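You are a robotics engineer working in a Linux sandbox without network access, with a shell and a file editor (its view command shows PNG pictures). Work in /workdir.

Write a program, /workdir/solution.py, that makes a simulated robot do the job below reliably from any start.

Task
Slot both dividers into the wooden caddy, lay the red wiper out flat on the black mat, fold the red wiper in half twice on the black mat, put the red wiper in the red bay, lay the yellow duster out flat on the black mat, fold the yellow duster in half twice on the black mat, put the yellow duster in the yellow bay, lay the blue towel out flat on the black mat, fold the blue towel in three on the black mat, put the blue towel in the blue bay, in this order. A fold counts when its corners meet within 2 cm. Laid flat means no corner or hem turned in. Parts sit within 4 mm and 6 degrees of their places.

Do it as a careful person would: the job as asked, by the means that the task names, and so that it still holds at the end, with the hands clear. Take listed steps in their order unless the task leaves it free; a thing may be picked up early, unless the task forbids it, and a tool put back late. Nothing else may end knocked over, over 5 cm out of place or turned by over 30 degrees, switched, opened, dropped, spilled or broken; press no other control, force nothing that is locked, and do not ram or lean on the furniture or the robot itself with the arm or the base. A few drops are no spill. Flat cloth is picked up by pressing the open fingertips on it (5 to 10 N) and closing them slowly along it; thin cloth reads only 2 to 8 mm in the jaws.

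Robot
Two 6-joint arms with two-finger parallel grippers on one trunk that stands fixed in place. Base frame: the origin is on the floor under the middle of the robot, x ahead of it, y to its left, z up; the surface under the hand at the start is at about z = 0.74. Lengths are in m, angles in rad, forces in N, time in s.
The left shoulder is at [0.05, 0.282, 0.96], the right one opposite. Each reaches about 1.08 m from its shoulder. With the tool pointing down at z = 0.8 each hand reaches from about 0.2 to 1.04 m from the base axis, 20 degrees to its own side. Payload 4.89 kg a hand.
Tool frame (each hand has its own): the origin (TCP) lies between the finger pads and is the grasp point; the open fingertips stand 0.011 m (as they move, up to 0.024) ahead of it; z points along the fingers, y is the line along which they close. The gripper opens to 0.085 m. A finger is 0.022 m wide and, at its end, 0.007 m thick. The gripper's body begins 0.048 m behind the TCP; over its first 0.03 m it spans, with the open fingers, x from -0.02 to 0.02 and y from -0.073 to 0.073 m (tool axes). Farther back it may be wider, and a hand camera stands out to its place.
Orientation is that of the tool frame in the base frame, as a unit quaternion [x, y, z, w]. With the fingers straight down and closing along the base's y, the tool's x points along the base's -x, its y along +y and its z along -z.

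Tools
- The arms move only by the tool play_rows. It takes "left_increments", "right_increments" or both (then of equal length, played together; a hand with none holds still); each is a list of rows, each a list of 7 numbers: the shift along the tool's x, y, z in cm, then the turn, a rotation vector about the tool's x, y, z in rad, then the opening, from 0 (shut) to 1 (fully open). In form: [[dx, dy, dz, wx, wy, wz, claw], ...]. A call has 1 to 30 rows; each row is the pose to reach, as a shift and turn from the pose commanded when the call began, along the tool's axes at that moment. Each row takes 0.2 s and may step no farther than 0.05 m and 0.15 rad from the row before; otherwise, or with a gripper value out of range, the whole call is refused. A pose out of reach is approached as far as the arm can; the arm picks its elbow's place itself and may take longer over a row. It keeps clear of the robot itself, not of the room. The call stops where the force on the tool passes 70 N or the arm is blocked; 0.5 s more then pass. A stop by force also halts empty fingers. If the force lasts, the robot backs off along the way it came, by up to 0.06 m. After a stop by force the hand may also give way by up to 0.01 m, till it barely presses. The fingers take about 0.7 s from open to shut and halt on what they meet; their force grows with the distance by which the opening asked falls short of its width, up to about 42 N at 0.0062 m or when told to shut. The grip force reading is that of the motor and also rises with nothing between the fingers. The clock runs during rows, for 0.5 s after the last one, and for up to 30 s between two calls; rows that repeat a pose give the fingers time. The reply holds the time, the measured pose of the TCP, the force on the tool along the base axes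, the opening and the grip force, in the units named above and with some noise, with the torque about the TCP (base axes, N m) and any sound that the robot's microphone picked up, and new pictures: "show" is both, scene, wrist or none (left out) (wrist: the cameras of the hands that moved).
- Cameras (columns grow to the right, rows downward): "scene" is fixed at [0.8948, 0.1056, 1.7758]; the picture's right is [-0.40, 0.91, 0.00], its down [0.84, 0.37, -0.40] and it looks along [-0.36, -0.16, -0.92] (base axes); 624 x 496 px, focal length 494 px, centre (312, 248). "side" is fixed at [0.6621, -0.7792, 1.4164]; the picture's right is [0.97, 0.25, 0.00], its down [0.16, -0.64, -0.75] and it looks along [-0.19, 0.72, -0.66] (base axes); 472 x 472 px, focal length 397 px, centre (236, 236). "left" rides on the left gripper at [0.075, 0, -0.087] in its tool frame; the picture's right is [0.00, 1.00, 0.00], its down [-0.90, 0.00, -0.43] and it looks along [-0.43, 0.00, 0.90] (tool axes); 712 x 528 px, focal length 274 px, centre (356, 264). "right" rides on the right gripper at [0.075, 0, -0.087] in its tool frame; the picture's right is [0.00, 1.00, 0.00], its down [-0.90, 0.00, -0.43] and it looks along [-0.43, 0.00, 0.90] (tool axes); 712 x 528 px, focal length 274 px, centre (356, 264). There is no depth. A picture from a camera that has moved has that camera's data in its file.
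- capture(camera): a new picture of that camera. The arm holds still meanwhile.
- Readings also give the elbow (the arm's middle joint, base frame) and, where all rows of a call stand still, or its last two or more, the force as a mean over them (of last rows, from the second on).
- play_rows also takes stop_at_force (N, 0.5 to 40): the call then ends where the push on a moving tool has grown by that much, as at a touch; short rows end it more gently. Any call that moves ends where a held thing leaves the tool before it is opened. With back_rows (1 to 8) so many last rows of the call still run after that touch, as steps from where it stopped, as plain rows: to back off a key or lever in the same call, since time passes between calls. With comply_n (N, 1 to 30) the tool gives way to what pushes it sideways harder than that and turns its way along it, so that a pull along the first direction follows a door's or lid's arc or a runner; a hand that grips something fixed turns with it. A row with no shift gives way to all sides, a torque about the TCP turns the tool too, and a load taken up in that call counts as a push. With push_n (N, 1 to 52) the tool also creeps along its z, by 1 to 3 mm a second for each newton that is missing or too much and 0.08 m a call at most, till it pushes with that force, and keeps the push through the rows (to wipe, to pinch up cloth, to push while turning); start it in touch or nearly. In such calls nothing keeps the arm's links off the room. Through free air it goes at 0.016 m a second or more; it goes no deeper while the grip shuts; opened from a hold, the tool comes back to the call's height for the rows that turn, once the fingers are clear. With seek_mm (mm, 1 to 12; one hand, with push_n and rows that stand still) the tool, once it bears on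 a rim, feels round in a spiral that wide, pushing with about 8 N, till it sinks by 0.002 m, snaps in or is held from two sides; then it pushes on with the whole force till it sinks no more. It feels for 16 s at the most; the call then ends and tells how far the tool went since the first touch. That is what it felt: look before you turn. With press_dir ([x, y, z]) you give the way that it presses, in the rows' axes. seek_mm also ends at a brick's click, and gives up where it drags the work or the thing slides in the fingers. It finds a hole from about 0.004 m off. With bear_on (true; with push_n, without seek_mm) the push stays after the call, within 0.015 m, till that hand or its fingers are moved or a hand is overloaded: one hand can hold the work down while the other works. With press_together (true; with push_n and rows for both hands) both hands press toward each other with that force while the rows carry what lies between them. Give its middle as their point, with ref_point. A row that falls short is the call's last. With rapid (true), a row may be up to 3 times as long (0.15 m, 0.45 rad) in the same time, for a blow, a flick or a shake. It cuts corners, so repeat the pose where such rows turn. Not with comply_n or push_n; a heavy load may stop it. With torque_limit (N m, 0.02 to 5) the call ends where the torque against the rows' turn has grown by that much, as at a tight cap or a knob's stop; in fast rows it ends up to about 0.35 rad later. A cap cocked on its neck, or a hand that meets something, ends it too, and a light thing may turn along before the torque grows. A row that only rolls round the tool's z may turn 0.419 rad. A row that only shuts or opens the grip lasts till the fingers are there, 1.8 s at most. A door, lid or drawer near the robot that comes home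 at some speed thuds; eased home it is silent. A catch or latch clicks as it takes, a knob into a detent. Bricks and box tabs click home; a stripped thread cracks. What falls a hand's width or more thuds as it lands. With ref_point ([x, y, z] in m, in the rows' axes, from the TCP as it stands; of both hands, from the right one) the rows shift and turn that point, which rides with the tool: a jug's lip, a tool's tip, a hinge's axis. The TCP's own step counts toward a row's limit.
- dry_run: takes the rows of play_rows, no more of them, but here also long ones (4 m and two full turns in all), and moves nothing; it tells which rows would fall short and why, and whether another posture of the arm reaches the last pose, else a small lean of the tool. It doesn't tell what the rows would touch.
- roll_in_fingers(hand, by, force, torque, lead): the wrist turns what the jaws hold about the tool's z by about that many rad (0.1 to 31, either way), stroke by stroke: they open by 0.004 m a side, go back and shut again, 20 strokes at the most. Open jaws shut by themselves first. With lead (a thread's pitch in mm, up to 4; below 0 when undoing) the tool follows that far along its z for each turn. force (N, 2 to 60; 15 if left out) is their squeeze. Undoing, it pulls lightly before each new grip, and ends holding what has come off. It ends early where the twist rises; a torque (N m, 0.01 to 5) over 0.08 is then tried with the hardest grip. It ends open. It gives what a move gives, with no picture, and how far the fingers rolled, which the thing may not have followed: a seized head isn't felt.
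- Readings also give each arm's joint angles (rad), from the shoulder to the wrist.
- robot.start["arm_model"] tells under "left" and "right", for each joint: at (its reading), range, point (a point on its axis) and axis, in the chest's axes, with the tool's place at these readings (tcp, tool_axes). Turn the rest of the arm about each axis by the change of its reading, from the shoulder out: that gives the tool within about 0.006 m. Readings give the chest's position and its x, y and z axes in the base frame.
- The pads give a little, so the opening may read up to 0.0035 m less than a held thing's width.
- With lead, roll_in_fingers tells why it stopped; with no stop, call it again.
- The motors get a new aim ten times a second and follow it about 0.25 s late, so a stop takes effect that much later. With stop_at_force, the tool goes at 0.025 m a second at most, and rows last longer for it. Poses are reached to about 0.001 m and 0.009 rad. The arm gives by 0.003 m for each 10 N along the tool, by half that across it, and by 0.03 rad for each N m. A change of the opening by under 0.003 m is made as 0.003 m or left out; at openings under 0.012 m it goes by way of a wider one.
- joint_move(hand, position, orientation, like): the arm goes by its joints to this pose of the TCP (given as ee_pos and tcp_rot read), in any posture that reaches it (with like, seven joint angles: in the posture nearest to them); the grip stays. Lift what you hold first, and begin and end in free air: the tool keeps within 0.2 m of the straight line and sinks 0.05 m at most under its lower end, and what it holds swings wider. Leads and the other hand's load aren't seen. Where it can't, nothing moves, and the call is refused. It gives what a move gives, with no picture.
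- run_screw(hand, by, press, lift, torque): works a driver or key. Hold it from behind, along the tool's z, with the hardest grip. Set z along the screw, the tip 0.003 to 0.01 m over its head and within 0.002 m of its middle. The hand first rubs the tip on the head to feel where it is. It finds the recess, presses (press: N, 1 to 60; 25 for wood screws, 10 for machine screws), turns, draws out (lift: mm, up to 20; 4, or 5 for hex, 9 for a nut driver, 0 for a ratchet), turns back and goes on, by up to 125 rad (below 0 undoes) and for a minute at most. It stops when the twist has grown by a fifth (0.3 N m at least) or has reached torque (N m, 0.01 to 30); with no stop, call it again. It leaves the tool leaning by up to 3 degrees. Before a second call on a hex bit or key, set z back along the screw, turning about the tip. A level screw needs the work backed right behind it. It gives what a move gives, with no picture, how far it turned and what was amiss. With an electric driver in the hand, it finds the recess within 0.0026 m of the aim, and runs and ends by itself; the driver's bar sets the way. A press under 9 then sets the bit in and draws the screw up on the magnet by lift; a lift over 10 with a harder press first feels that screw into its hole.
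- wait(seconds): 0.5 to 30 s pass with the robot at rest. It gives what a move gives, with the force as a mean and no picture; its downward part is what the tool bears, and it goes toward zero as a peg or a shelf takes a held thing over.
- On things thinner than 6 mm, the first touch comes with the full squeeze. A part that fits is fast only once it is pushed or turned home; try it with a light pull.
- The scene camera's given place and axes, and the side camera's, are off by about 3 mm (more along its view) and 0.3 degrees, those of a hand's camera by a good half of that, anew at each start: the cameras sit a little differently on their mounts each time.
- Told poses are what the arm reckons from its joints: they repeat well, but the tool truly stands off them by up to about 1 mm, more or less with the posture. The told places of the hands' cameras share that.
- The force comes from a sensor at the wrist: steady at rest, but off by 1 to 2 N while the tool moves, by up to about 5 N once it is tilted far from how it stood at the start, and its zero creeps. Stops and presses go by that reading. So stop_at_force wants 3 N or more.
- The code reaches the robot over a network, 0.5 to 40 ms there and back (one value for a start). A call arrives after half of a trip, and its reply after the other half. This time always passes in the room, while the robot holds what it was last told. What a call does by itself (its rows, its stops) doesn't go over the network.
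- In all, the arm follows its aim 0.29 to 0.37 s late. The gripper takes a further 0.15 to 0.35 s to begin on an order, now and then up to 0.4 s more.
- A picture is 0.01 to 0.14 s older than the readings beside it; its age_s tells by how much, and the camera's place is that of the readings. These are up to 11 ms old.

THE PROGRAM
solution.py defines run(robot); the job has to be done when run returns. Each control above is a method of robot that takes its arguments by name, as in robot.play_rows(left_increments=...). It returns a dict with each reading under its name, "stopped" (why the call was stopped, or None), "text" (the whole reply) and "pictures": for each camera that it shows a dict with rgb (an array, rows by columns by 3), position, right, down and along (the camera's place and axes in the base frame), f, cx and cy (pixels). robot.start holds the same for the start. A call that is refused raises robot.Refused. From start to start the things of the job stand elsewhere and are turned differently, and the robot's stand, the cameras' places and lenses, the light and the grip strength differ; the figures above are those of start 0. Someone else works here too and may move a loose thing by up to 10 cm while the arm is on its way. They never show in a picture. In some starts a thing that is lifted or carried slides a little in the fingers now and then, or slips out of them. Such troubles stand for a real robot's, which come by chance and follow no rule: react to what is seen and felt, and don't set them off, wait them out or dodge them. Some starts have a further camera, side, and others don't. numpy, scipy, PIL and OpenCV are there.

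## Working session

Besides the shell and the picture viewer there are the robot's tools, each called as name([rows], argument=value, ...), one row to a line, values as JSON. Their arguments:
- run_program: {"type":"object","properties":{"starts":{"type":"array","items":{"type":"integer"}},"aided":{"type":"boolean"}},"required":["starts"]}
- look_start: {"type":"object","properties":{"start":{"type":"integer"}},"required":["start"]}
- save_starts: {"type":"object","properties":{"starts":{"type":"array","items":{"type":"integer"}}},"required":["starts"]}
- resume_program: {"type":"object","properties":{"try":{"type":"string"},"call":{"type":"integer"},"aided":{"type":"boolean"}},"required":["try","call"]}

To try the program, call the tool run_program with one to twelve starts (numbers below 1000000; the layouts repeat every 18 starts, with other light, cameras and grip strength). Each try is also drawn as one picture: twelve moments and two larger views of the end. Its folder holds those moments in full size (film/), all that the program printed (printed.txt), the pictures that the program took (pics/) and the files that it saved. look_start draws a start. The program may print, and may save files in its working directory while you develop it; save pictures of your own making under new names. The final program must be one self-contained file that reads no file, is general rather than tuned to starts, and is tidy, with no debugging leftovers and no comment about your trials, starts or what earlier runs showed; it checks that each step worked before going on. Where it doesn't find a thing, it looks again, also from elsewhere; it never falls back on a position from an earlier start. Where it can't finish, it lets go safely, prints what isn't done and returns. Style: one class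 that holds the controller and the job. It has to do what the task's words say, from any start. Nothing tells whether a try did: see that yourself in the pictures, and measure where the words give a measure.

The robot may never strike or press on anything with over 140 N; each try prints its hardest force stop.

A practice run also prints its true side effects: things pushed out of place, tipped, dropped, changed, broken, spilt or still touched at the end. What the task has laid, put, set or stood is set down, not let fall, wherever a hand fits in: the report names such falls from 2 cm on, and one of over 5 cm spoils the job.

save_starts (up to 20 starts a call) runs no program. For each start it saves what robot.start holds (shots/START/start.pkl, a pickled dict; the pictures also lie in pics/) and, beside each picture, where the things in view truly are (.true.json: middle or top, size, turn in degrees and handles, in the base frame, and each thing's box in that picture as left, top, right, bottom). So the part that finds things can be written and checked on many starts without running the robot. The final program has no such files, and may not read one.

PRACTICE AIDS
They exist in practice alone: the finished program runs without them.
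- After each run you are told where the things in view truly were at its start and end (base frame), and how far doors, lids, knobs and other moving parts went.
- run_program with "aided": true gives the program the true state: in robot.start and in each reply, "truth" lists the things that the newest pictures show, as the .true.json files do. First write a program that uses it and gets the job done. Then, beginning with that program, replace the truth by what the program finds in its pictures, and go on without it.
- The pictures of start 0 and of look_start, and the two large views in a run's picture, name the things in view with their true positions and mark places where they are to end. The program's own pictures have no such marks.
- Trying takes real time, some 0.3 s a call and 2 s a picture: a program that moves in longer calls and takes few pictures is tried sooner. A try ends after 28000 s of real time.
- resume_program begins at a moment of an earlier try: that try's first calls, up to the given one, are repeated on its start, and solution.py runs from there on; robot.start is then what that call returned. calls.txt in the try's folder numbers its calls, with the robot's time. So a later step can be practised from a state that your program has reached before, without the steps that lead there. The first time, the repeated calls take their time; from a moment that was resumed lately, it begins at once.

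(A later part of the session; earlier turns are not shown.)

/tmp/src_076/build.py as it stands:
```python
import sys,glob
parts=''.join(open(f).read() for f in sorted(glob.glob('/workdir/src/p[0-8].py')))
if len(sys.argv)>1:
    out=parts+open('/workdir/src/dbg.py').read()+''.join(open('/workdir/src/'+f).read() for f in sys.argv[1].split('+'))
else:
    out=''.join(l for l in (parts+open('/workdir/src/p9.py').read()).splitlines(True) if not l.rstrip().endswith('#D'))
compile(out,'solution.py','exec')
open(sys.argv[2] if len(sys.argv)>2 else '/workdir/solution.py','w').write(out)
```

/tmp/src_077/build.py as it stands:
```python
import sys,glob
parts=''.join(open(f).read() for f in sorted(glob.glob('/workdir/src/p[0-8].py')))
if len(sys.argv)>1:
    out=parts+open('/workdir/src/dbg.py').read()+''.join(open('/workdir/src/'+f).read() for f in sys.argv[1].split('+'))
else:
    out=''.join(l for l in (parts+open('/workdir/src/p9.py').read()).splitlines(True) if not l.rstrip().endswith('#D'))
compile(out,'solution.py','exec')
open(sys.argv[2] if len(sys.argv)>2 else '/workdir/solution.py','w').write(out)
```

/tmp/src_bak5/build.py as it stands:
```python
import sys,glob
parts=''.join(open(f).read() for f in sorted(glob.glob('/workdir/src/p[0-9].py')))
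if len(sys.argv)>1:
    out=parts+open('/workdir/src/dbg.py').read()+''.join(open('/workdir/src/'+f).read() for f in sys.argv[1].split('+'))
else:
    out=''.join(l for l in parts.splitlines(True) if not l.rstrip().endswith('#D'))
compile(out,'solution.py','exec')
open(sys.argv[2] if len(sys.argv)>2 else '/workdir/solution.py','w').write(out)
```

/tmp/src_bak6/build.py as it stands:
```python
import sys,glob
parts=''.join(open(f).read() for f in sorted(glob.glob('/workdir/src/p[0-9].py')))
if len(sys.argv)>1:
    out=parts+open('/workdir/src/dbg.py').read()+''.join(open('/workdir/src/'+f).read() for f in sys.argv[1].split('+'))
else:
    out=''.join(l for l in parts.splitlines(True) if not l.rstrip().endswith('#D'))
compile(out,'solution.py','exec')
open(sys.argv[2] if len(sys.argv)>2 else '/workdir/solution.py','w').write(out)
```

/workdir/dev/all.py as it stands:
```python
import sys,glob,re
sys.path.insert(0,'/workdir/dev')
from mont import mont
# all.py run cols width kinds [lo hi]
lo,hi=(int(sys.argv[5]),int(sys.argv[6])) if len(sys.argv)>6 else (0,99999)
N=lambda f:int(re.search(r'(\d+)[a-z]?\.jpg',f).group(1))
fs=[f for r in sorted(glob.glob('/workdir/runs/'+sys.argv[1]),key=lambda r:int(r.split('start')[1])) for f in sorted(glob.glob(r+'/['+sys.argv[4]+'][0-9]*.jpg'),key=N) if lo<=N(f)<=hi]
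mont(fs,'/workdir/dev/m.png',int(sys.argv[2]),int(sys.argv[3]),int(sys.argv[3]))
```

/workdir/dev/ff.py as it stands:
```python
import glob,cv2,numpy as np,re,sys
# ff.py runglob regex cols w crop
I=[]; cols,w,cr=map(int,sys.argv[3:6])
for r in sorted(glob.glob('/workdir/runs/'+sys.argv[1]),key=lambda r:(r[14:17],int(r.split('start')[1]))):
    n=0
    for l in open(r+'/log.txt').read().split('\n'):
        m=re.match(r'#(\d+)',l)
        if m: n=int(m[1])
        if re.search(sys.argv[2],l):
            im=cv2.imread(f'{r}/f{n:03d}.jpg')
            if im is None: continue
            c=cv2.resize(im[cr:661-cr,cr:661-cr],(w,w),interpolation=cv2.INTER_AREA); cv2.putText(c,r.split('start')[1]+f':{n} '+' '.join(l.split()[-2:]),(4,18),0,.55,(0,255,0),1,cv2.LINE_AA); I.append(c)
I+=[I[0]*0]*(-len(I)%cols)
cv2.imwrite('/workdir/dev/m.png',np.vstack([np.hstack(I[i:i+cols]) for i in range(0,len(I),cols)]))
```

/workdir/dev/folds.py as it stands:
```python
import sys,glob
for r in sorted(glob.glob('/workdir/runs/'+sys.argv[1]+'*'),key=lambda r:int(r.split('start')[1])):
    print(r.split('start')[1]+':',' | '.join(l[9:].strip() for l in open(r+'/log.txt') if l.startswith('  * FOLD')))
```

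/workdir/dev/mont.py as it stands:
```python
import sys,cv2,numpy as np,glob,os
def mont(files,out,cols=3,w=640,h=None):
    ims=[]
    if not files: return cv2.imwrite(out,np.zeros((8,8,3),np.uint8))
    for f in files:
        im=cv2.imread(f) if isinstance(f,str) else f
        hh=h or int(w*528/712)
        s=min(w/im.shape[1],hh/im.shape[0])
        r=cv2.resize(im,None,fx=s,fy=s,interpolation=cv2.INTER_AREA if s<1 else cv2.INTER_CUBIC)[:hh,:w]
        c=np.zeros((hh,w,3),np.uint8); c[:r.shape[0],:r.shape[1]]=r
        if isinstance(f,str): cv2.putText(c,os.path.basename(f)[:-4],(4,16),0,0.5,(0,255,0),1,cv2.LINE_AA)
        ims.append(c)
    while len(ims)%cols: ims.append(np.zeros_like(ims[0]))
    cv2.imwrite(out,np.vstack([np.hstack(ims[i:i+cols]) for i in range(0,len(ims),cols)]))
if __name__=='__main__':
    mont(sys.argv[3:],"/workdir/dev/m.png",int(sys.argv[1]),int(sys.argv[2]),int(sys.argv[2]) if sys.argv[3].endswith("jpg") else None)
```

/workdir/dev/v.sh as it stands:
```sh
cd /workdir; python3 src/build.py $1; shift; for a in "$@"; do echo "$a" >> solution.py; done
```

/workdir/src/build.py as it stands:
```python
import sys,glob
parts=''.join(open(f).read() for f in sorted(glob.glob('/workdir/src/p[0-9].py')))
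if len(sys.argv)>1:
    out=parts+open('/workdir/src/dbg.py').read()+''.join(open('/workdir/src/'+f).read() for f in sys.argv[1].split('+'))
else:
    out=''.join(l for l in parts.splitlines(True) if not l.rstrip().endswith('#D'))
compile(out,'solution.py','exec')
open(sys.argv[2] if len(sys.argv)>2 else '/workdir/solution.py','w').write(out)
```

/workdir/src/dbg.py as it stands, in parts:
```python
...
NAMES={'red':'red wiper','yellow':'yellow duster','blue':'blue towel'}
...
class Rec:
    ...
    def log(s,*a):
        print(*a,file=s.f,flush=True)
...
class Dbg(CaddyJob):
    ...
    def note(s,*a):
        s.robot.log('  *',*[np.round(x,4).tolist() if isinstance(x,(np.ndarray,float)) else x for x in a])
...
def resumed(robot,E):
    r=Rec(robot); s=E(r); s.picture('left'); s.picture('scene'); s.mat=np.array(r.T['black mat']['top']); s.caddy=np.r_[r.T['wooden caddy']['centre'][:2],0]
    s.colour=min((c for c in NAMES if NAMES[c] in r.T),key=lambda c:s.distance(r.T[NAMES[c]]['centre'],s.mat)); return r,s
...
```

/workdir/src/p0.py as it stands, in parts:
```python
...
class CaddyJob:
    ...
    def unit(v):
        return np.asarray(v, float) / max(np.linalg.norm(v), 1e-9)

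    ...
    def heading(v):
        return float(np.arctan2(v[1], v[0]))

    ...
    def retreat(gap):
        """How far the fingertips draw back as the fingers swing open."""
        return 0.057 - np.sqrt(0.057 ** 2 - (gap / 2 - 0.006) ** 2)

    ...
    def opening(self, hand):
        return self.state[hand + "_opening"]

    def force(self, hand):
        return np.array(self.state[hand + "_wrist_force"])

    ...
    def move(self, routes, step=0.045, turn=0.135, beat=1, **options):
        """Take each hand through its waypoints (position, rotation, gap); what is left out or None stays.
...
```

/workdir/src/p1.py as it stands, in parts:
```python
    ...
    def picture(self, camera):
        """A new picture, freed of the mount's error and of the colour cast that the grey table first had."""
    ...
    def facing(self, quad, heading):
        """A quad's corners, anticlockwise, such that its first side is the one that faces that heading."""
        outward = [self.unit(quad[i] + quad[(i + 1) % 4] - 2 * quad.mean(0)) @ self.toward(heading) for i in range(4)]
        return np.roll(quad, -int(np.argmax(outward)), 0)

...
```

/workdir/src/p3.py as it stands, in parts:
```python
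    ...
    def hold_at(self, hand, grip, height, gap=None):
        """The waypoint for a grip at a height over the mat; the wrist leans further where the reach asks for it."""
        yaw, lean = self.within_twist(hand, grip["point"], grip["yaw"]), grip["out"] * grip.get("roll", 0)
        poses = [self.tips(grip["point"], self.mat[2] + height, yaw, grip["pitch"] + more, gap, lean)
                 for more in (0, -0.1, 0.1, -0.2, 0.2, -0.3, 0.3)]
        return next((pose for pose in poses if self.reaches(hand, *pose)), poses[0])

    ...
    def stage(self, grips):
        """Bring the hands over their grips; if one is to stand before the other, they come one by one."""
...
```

View /workdir/dev/m.png

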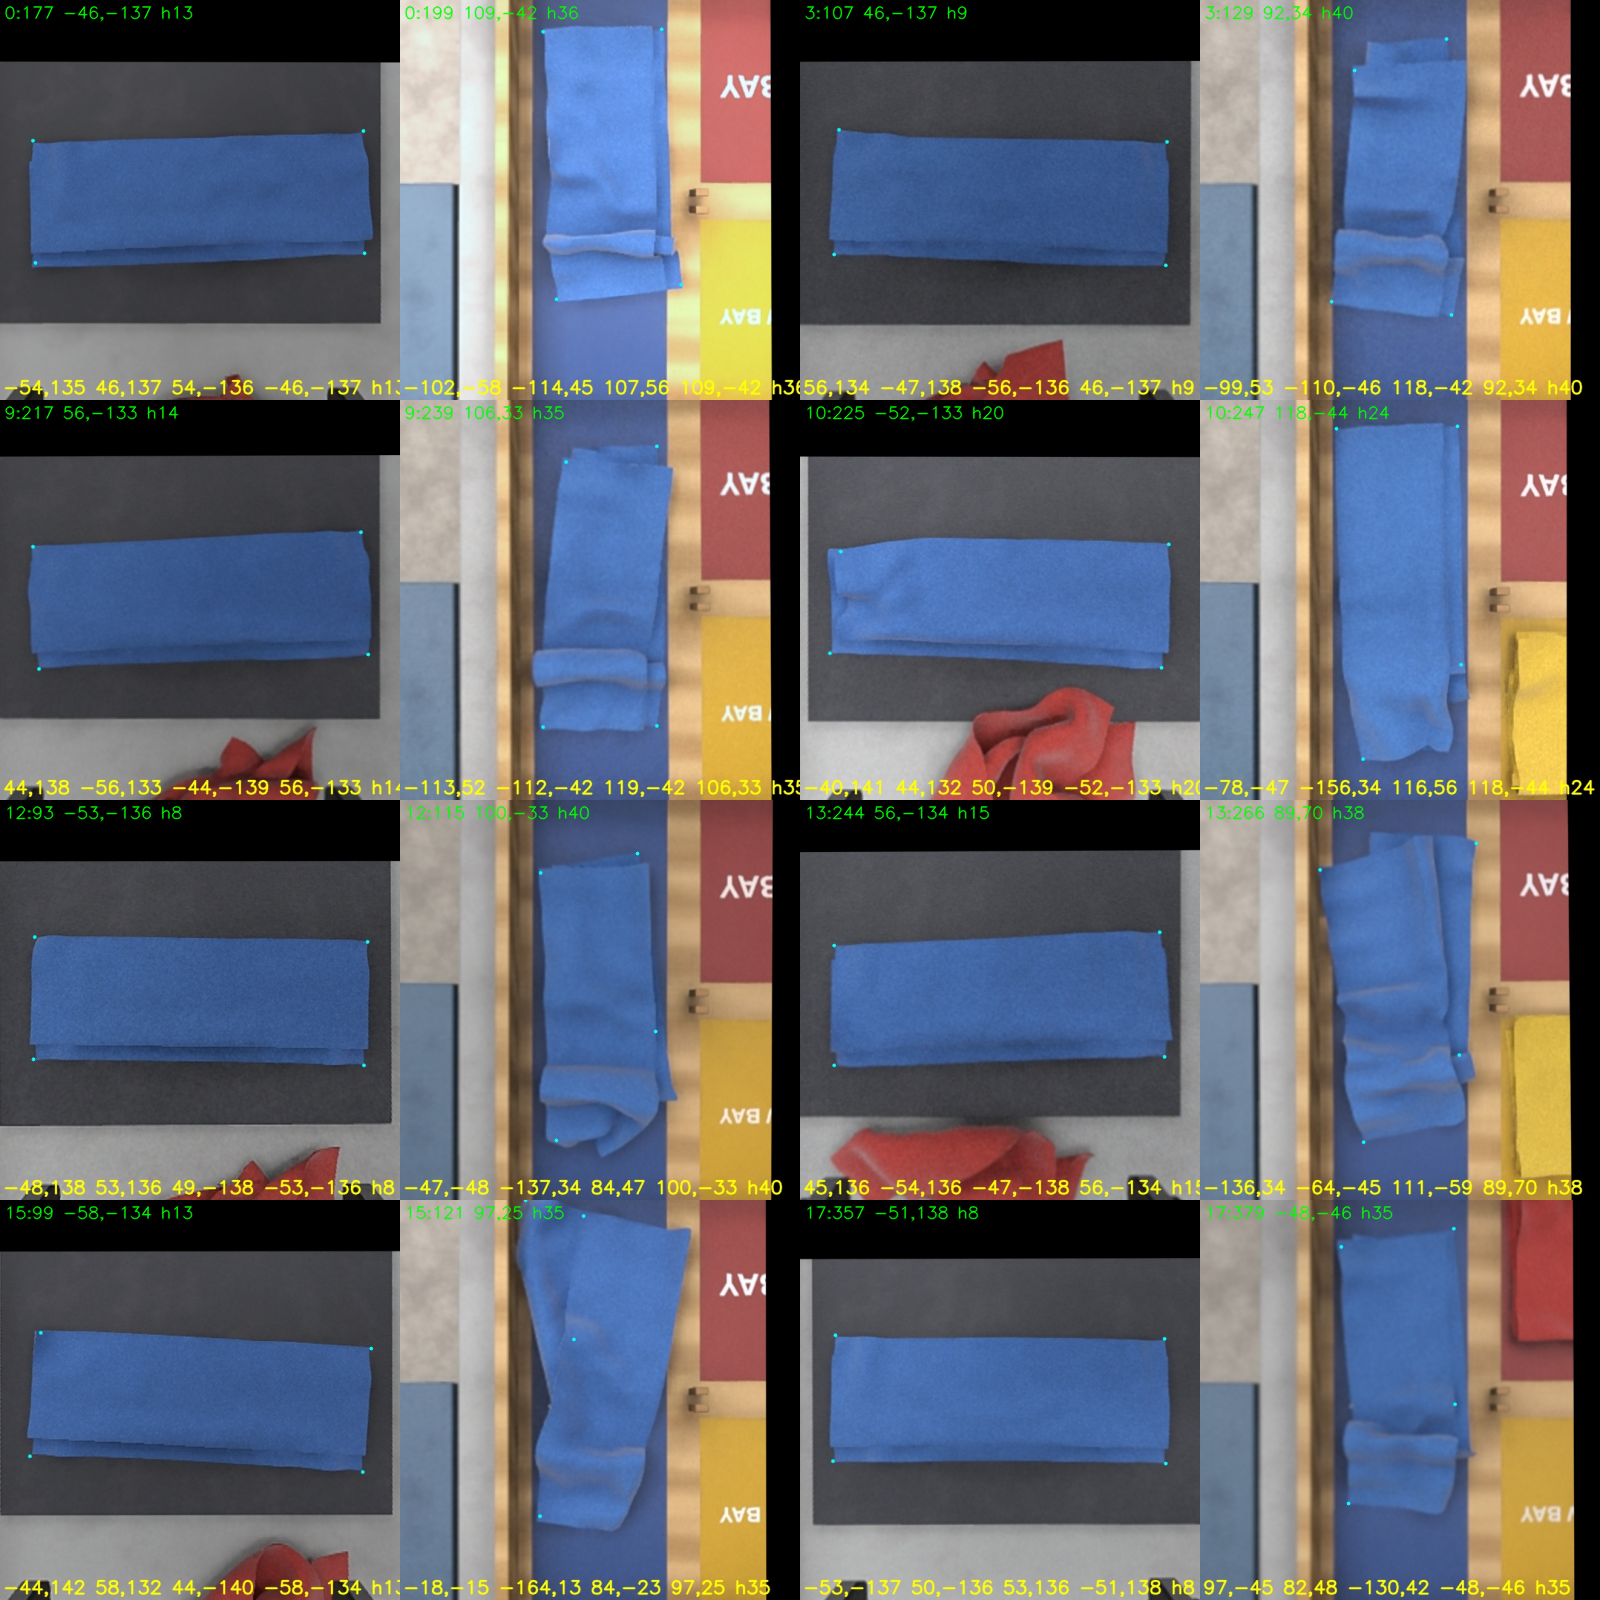

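```bash
cd /workdir; python3 dev/folds.py 117 | grep -o "air [-0-9, ]* | down [-0-9, ]* h[0-9]* | BAY o[0-9.]* [-0-9, ]* h[0-9]*"; python3 dev/ff.py '119_start*' 'FOLD Q(25|12)[0-9]/1[2-4]' 7 260 30
```

```text
air -95,-54 -99,30 89,50 106,-26 | down -108,-45 -112,40 110,47 110,-41 h43 | BAY o5.6 -126,-49 -140,44 132,47 133,-41 h22
air -100,-37 -87,45 95,40 92,-49 | down -103,-46 -116,44 111,52 109,-50 h37 | BAY o7.6 -120,-48 -128,49 126,51 124,-52 h30
air 94,42 96,-30 -84,-42 -106,30 | down 108,46 114,-36 -108,-42 -113,32 h33 | BAY o7.5 120,44 125,-37 -113,-48 -131,40 h34
air 90,47 109,-29 -103,-39 -97,21 | down 102,50 112,-35 -104,-40 -110,24 h34 | BAY o5.6 124,46 141,-42 -133,-38 -133,32 h25
air -114,22 -67,-32 100,-7 80,18 | down -127,18 -81,-34 113,5 94,11 h31 | BAY o3.5 -138,23 -77,-35 117,3 98,9 h37
air 22,-21 -134,52 54,76 59,-106 | down 29,-24 -186,38 57,90 99,-104 h33 | BAY o2.0 32,-22 -200,34 66,92 103,-106 h34
air 92,-38 86,44 -110,39 -68,-46 | down 120,-50 120,48 -108,44 -132,-42 h36 | BAY o7.6 130,-50 131,48 -123,48 -138,-46 h28
air -48,-5 -120,-6 72,18 96,-8 | down -60,1 -154,-8 97,1 116,6 h32 | BAY o5.3 -59,-2 -157,4 98,-4 117,2 h33
air -98,46 -93,-44 99,-44 91,42 | down -104,47 -108,-44 111,-53 101,50 h35 | BAY o6.5 -125,48 -124,-46 130,-52 120,50 h27
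air -107,-44 -84,42 98,38 92,-36 | down -100,-42 -116,44 108,50 106,-53 h36 | BAY o5.2 -110,-50 -134,50 123,51 121,-52 h35
air 94,-21 72,-14 -123,10 -44,24 | down 106,-2 81,-15 -145,14 -42,2 h28 | BAY o3.5 114,-1 89,-14 -168,13 -34,3 h28
```

View /workdir/dev/m.png

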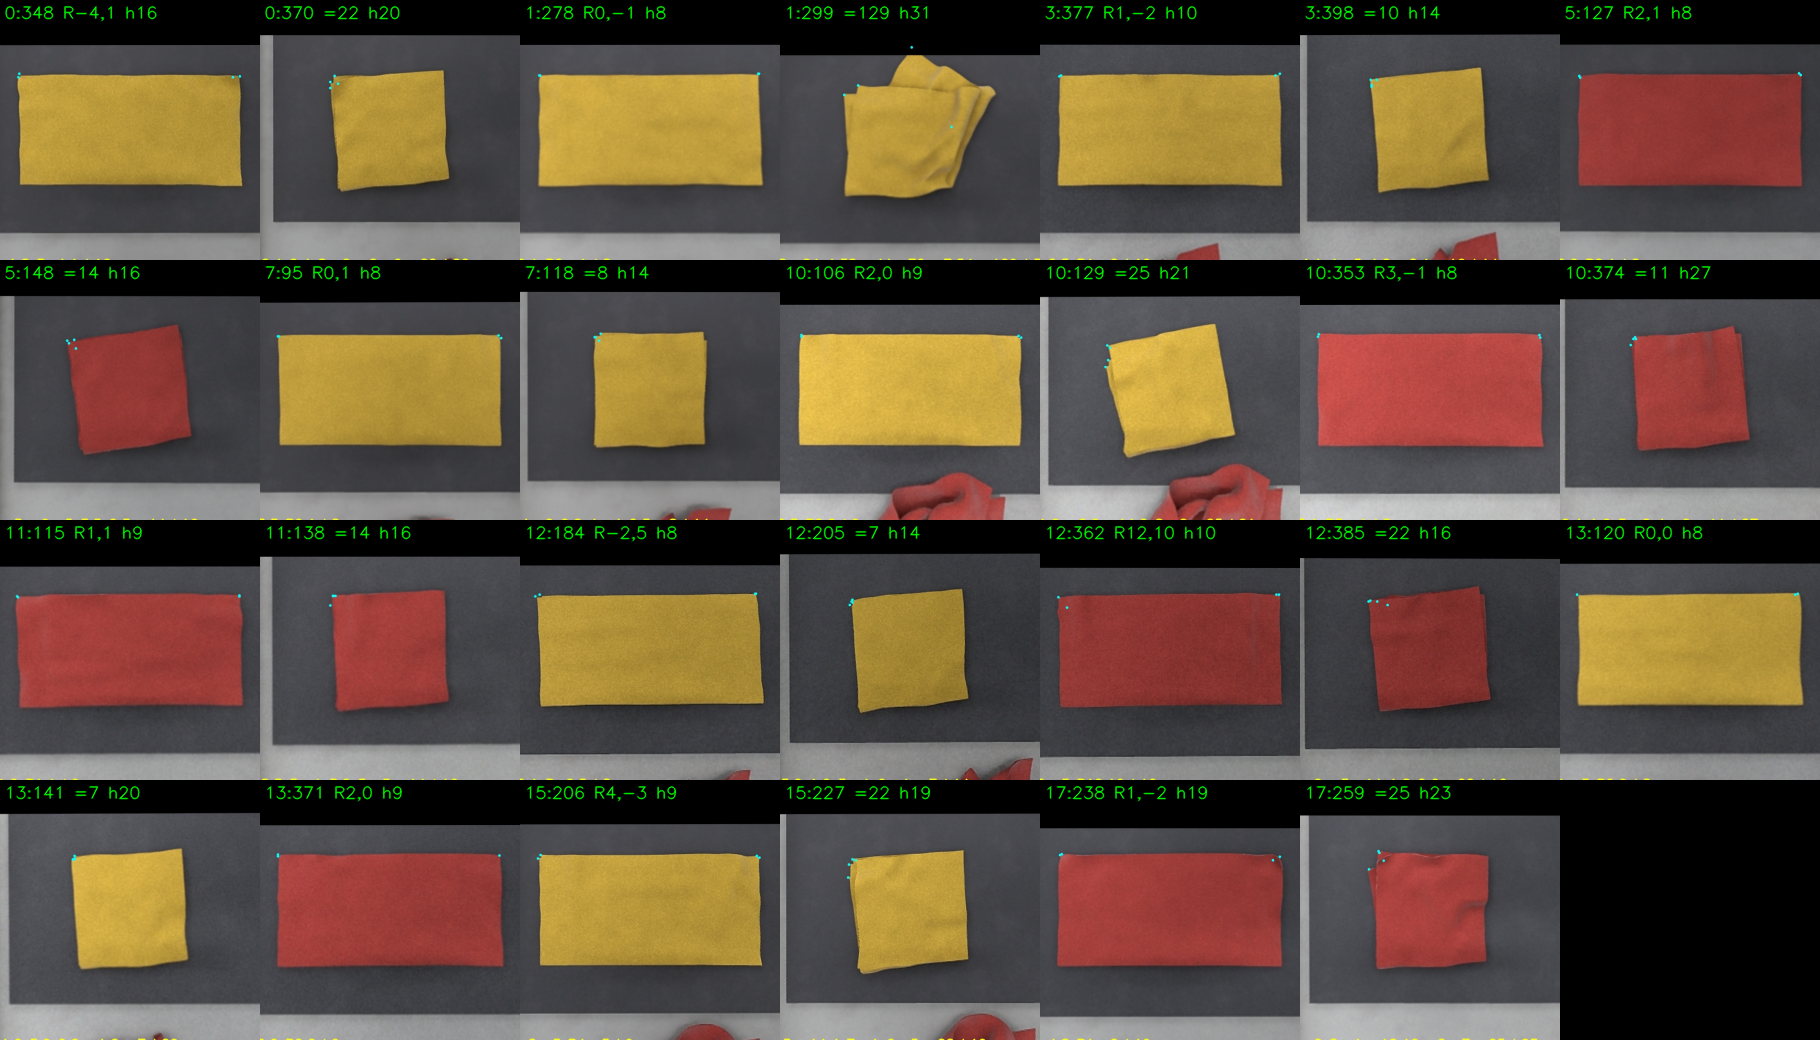

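```bash
cd /workdir
cat > src/x119.py <<'EOF'
class E(Dbg):
    def folded(s,colour,size,slack): return Dbg.folded(s,colour,size,(.05,.05))
    def edge(s,end,out,inward,height,roll,gap):
        g=dict(point=end-out*(inward+gap/2*np.cos(roll)),out=out,yaw=s.heading(out)+np.pi/2,pitch=0.0,roll=roll); s.g=g
        return s.hold_at('right',g,height-s.retreat(gap)+s.dz,gap)
    def look(s,txt):
        s.robot.T.pop(NAMES['blue'],0); im=s.picture('right')['rgb'][190:430,236:476,::-1]; im=cv2.resize(np.uint8(np.clip(im,0,1)**.7*255),(400,400),interpolation=cv2.INTER_CUBIC)
        t=s.robot.T.get(NAMES['blue'])
        if t:
            T=np.array(t['own_corners'])[s.idx]; txt+=' '+' '.join('%d,%d'%(1000*(s.end-p[:2])@s.out,1000*(p[2]-.744)) for p in T)+' h%d'%(1000*(t['top_z']-.744))
        s.note('FOLD',txt); cv2.putText(im,txt,(4,390),0,.6,(0,255,255),2,cv2.LINE_AA); cv2.imwrite(f'g{s.robot.n:03d}.jpg',im)
def run(robot):
    r,s=resumed(robot,E); s.mounts=MOUNTS; s.colour=c='blue'; s.dz=0
    try:
        q=s.facing(s.folded(c,np.array([.28,.1]),0),-np.pi/2); s.end,s.out=end,out=q[:2].mean(0),s.unit(q[:2].mean(0)-q.mean(0))
        T=np.array(r.T[NAMES[c]]['own_corners']); i=np.argsort(T[:,1])[:2]; s.idx=i[np.argsort(T[i,0])]
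        s.edge(end,out,*PATH[0][0]); s.stage({'right':s.g})
        a,_,roll,gap=PATH[0][0]
        s.move({'right':[s.edge(end,out,a,h,roll,gap) for h in (.05,.01,.004)]})
        s.move({'right':[s.edge(end,out,a,-.004,roll,gap)]},step=.001,stop_at_force=3)
        s.dz=s.pos['right'][2]-s.edge(end,out,a,0,roll,gap)[0][2]; s.note('FOLD','dz',s.dz*1000,s.force('right')); s.look('touch')
        for k,leg in enumerate(PATH):
            s.move({'right':[s.edge(end,out,*p) for p in leg]},step=.005,may_slip=True); s.look(f'{k} F{s.force("right")[2]:.0f} o{s.opening("right")*1000:.1f}')
    except Exception: r.log(traceback.format_exc())
EOF
grep -n "mount" runs/119_start12/log.txt | head; grep -n "^  \* .*\[" runs/119_start12/log.txt | head -8; sed -n '/#90 /,/#96 /p' runs/119_start12/log.txt | cut -c1-200; sed -n 88,97p runs/119_start12/calls.txt | cut -c1-150; grep -n "def calibrate" -A32 src/p2.py
```

```text
11:  * MOUNT left [-0.0018, -0.0011, 0.0012] [0.5112, 0.0245, 0.0043, -0.0023] [0.5135, 0.0282, 0.0049, -0.0017]
17:  * MOUNT right [0.0017, 0.0012, -0.0002] [0.5125, 0.0265, -0.0028, -0.0069] [0.5102, 0.0231, -0.0018, -0.0063]
25:  * truth blue 0.26 0.795 [[0.778, 0.377, 0.741], [0.798, 0.293, 0.741], [0.74, 0.211, 0.741], [0.64, 0.267, 0.741]]
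34:  * HANG [0.6, 0.0293, 1.2901] -1.5708 1.05 [[0.598, -0.017, 1.05], [0.603, -0.016, 0.965], [0.546, 0.057, 1.058], [0.607, 0.044, 1.255]]
38:  * HANG [0.6001, 0.0294, 1.2676] -1.0472 1.05 [[0.629, -0.019, 1.027], [0.628, 0.004, 0.942], [0.54, 0.025, 1.034], [0.598, 0.047, 1.233]]
41:  * HANG [0.6001, 0.0293, 1.2673] -0.5236 1.05 [[0.636, -0.005, 1.026], [0.634, 0.019, 0.941], [0.557, 0.006, 1.032], [0.589, 0.044, 1.232]]
44:  * HANG [0.6001, 0.0292, 1.2676] 0.0 1.05 [[0.647, 0.024, 1.025], [0.635, 0.038, 0.942], [0.575, -0.017, 1.033], [0.583, 0.036, 1.232]]
47:  * HANG [0.6001, 0.0292, 1.2674] 0.5236 1.05 [[0.639, 0.052, 1.025], [0.626, 0.054, 0.942], [0.602, -0.027, 1.033], [0.581, 0.026, 1.232]]
#90 152.6 {'push_n': 6} | L [0.6004,-0.0462,0.7597] F[-1.0,0.6,5.0] o80.3 T[-0.12, -0.06, 0.01]
#91 153.7  | L [0.6,-0.0458,0.8078] F[0.5,0.5,0.8] o79.9
#92 155.3 {'rapid': True} | L [0.6205,0.0272,0.9302] F[0.1,-0.2,-0.6] o84.7 | R [0.54,-0.3526,1.0143] F[0.1,-0.2,0.3] o85.1
#93 155.3 capture{'camera': 'left'}
  * truth blue 0.41 0.752 [[0.621, -0.107, 0.745], [0.52, -0.106, 0.745], [0.524, 0.169, 0.746], [0.626, 0.166, 0.745]]
  * SEE blue  o3.0/3.0 A290 41%
  * FOLD Q282/103/280/103 a5 o3.0/3.0 -48,138 53,136 49,-138 -53,-136 h8
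#94 157.5 {'rapid': True} | L [0.5411,0.4075,1.014] F[-0.8,0.1,0.3] o85.1 | R [0.5401,-0.3524,1.0145] F[0.0,0.0,0.4] o85.1
#95 158.9 {'rapid': True} | R [0.5657,-0.3255,1.0701] F[0.8,0.0,0.0] o85.1
#96 158.9 capture{'camera': 'right'}
88 148.9 s play_rows
89 151.0 s play_rows
90 152.6 s play_rows
91 153.7 s play_rows
92 155.3 s play_rows
93 155.3 s capture
94 157.5 s play_rows
95 158.9 s play_rows
96 159.0 s capture
97 161.4 s play_rows
91:    def calibrate(self, hand, mat):
92-        """Measure how a hand's camera sits on its mount, by how the mat looks in two opposite views."""
93-        self.mounts.pop(hand, None)
94-        self.move({OTHER[hand]: [self.aside(OTHER[hand])]}, **BRISK)
95-        first, second = (self.fit_boxes(self.look_from(hand, self.mat - [0, 0.03 * way, 0], TABLE + 0.25, way * np.pi / 2),
96-                                        mat[:3], [(0, 0, MAT_SIZE, MAT_SIZE)], self.mat[2], (0.012, 0.005)) for way in (1, -1))
97-        if self.distance(first, second) < 0.011:
98-            glare = 0.006   # a dark mat on a bright table looks smaller by this share
99-            sunk = ((first[3] + second[3]) / 2 + glare) * 0.3
100-            self.mounts[hand] = self.rot[hand].inv().apply(self.at((first - second)[:2] / 2, -sunk))
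101-            self.note('MOUNT', hand, self.mounts[hand], first, second)  #D
102-
103-    def find_caddy(self):
104-        self.move({hand: [self.aside(hand)] for hand in HANDS}, **BRISK)
105-        self.caddy = self.search("right", self.caddy_in, [self.pos["right"] if self.caddy is None else self.caddy], "caddy")
106-
107-    def gauge_caddy(self):
108-        """Measure where the caddy is from opposite views, in which the errors of the camera's mount cancel."""
109-        told, seen = [], []
110-        for along, way in ((-0.09, 1), (0.09, 1), (0.09, -1), (-0.09, -1)):
111-            pic = self.look_from("right", self.placed(self.caddy, (along, 0)), TABLE + 0.23, self.caddy[2] + way * np.pi / 2)
112-            pose = self.caddy_in(pic)
113-            if pose is None or self.distance(pose, self.caddy) > 0.012:
114-                raise RuntimeError("the caddy has moved")
115-            self.note('CADDY', pose)  #D
116-            told.append(pic["position"][:2])
117-            seen.append(self.local(pose, told[-1]))
118-        yaw = self.heading([-1, 1, 1, -1] @ np.array(told)) - self.heading([-1, 1, 1, -1] @ np.array(seen))
119-        self.caddy = np.r_[self.placed(np.r_[np.mean(told, 0), yaw], -np.mean(seen, 0)), yaw]
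120-
121-    def dark_wood(self, view):
122-        hue, saturation, _ = self.shades(view)
123-        return np.uint8((np.abs(hue - 21) < 9) & (np.abs(saturation - 0.35) < 0.17))
```

```bash
cd /workdir; cat > dev/s.sh <<'EOF'
sh /workdir/dev/v.sh x119.py "MOUNTS={'left':np.array([-0.0018, -0.0011, 0.0012]),'right':np.array([0.0017, 0.0012, -0.0002])}" "$@"
EOF
sh dev/s.sh "PATH=[[(-.008,0,.25,.05),(.005,0,.25,.05)],[(.012,0,.25,.05)],[(.016,.012,.25,.05)],[(.018,.002,.25,.05)],[(.02,.002,.25,.02)]*3,[(.02,.002,.25,0.)]*2,[(.03,.05,.25,0.)]]"
```

```text
(no output)
```

resume_program(try="119_start12", call=93, aided=true)

```text
start 12: the program ran to its end; ended at 176 s after 22 calls; force stops 0; side effects: wp towel is still touched; picture: runs/120_start12/film.png
truly, at the start (base frame, m): long divider middle [0.894, -0.311, 0.772], turned -85.0 degrees; short divider middle [0.854, -0.314, 0.772], turned -85.0 degrees; red wiper middle [0.779, 0.057, 0.755], its own corners [[0.745, 0.157, 0.758], [0.713, 0.073, 0.744], [0.814, 0.018, 0.741], [0.806, 0.132, 0.758]], 29% lying open; black mat top [0.512, 0.025, 0.744], turned -90.0 degrees; red bay top [0.472, -0.255, 0.746], turned -90.0 degrees; yellow duster middle [0.934, 0.006, 0.755], its own corners [[0.964, 0.114, 0.741], [0.929, 0.026, 0.74], [0.859, -0.106, 0.741], [1.011, 0.005, 0.741]], 28% lying open; yellow bay top [0.662, -0.255, 0.746], turned -90.0 degrees; blue towel middle [0.756, 0.301, 0.759], its own corners [[0.778, 0.377, 0.741], [0.798, 0.293, 0.741], [0.74, 0.211, 0.741], [0.64, 0.267, 0.741]], 26% lying open; blue bay top [0.567, -0.41, 0.746], turned -90.0 degrees; wooden caddy middle [0.567, -0.325, 0.762], turned -90.0 degrees; divider rest middle [0.874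, -0.313, 0.752], turned -85.0 degrees; short stitching lock middle [0.722, -0.64, 0.748], turned -96.0 degrees; red scrap tray middle [0.727, 0.465, 0.756], turned -90.0 degrees
truly, at the end (base frame, m): long divider middle [0.894, -0.311, 0.772], turned -85.0 degrees; short divider middle [0.854, -0.314, 0.772], turned -85.0 degrees; red wiper middle [0.775, 0.056, 0.752], its own corners [[0.698, 0.147, 0.741], [0.716, 0.065, 0.741], [0.812, 0.014, 0.741], [0.808, 0.132, 0.759]], 32% lying open; black mat top [0.512, 0.025, 0.744], turned -90.0 degrees; red bay top [0.472, -0.255, 0.746], turned -90.0 degrees; yellow duster middle [0.934, 0.006, 0.755], its own corners [[0.964, 0.114, 0.741], [0.929, 0.026, 0.74], [0.859, -0.106, 0.741], [1.011, 0.005, 0.741]], 28% lying open; yellow bay top [0.662, -0.255, 0.746], turned -90.0 degrees; blue towel middle [0.576, 0.012, 0.758], its own corners [[0.599, -0.123, 0.745], [0.535, -0.09, 0.81], [0.525, 0.144, 0.746], [0.628, 0.144, 0.745]], 37% lying open; blue bay top [0.567, -0.41, 0.746], turned -90.0 degrees; wooden caddy middle [0.567, -0.325, 0.762], turned -90.0 degrees; red scrap tray middle [0.727, 0.465, 0.756], turned -90.0 degrees; blue impeller middle [0.677, 0.59, 0.758], turned -78.0 degrees; divider rest middle [0.874, -0.313, 0.752], turned -85.0 degrees; cracked impeller middle [0.787, 0.59, 0.758], turned -90.0 degrees
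```

```bash
cd /workdir; python3 dev/folds.py 120; tail -5 runs/120*/log.txt | cut -c1-200; python3 dev/all.py '120*' 4 400 g
```

```text
12: Q282/104/279/103 a5 -48,138 53,136 49,-138 -53,-136 h8 | dz -0.4109 [-0.3, 0.3, 1.2] | touch 3,1 3,1 h8 | 0 F1 o50.3 5,1 7,1 h10 | 1 F0 o50.3 11,1 13,1 h10 | 2 F0 o50.3 13,6 11,1 h18 | 3 F1 o50.3 16,1 15,1 h11 | 4 F2 o20.4 4,14 5,2 h27 | 5 F7 o4.8 7,22 -10,1 h29 | 6 F0 o4.1 19,66 -12,1 h73
#20 172.8 capture{'camera': 'right'}
  * FOLD 5 F7 o4.8 7,22 -10,1 h29
#21 175.5  | R [0.5699,-0.0851,0.8172] F[-0.6,-0.1,0.5] o4.1
#22 175.5 capture{'camera': 'right'}
  * FOLD 6 F0 o4.1 19,66 -12,1 h73
```

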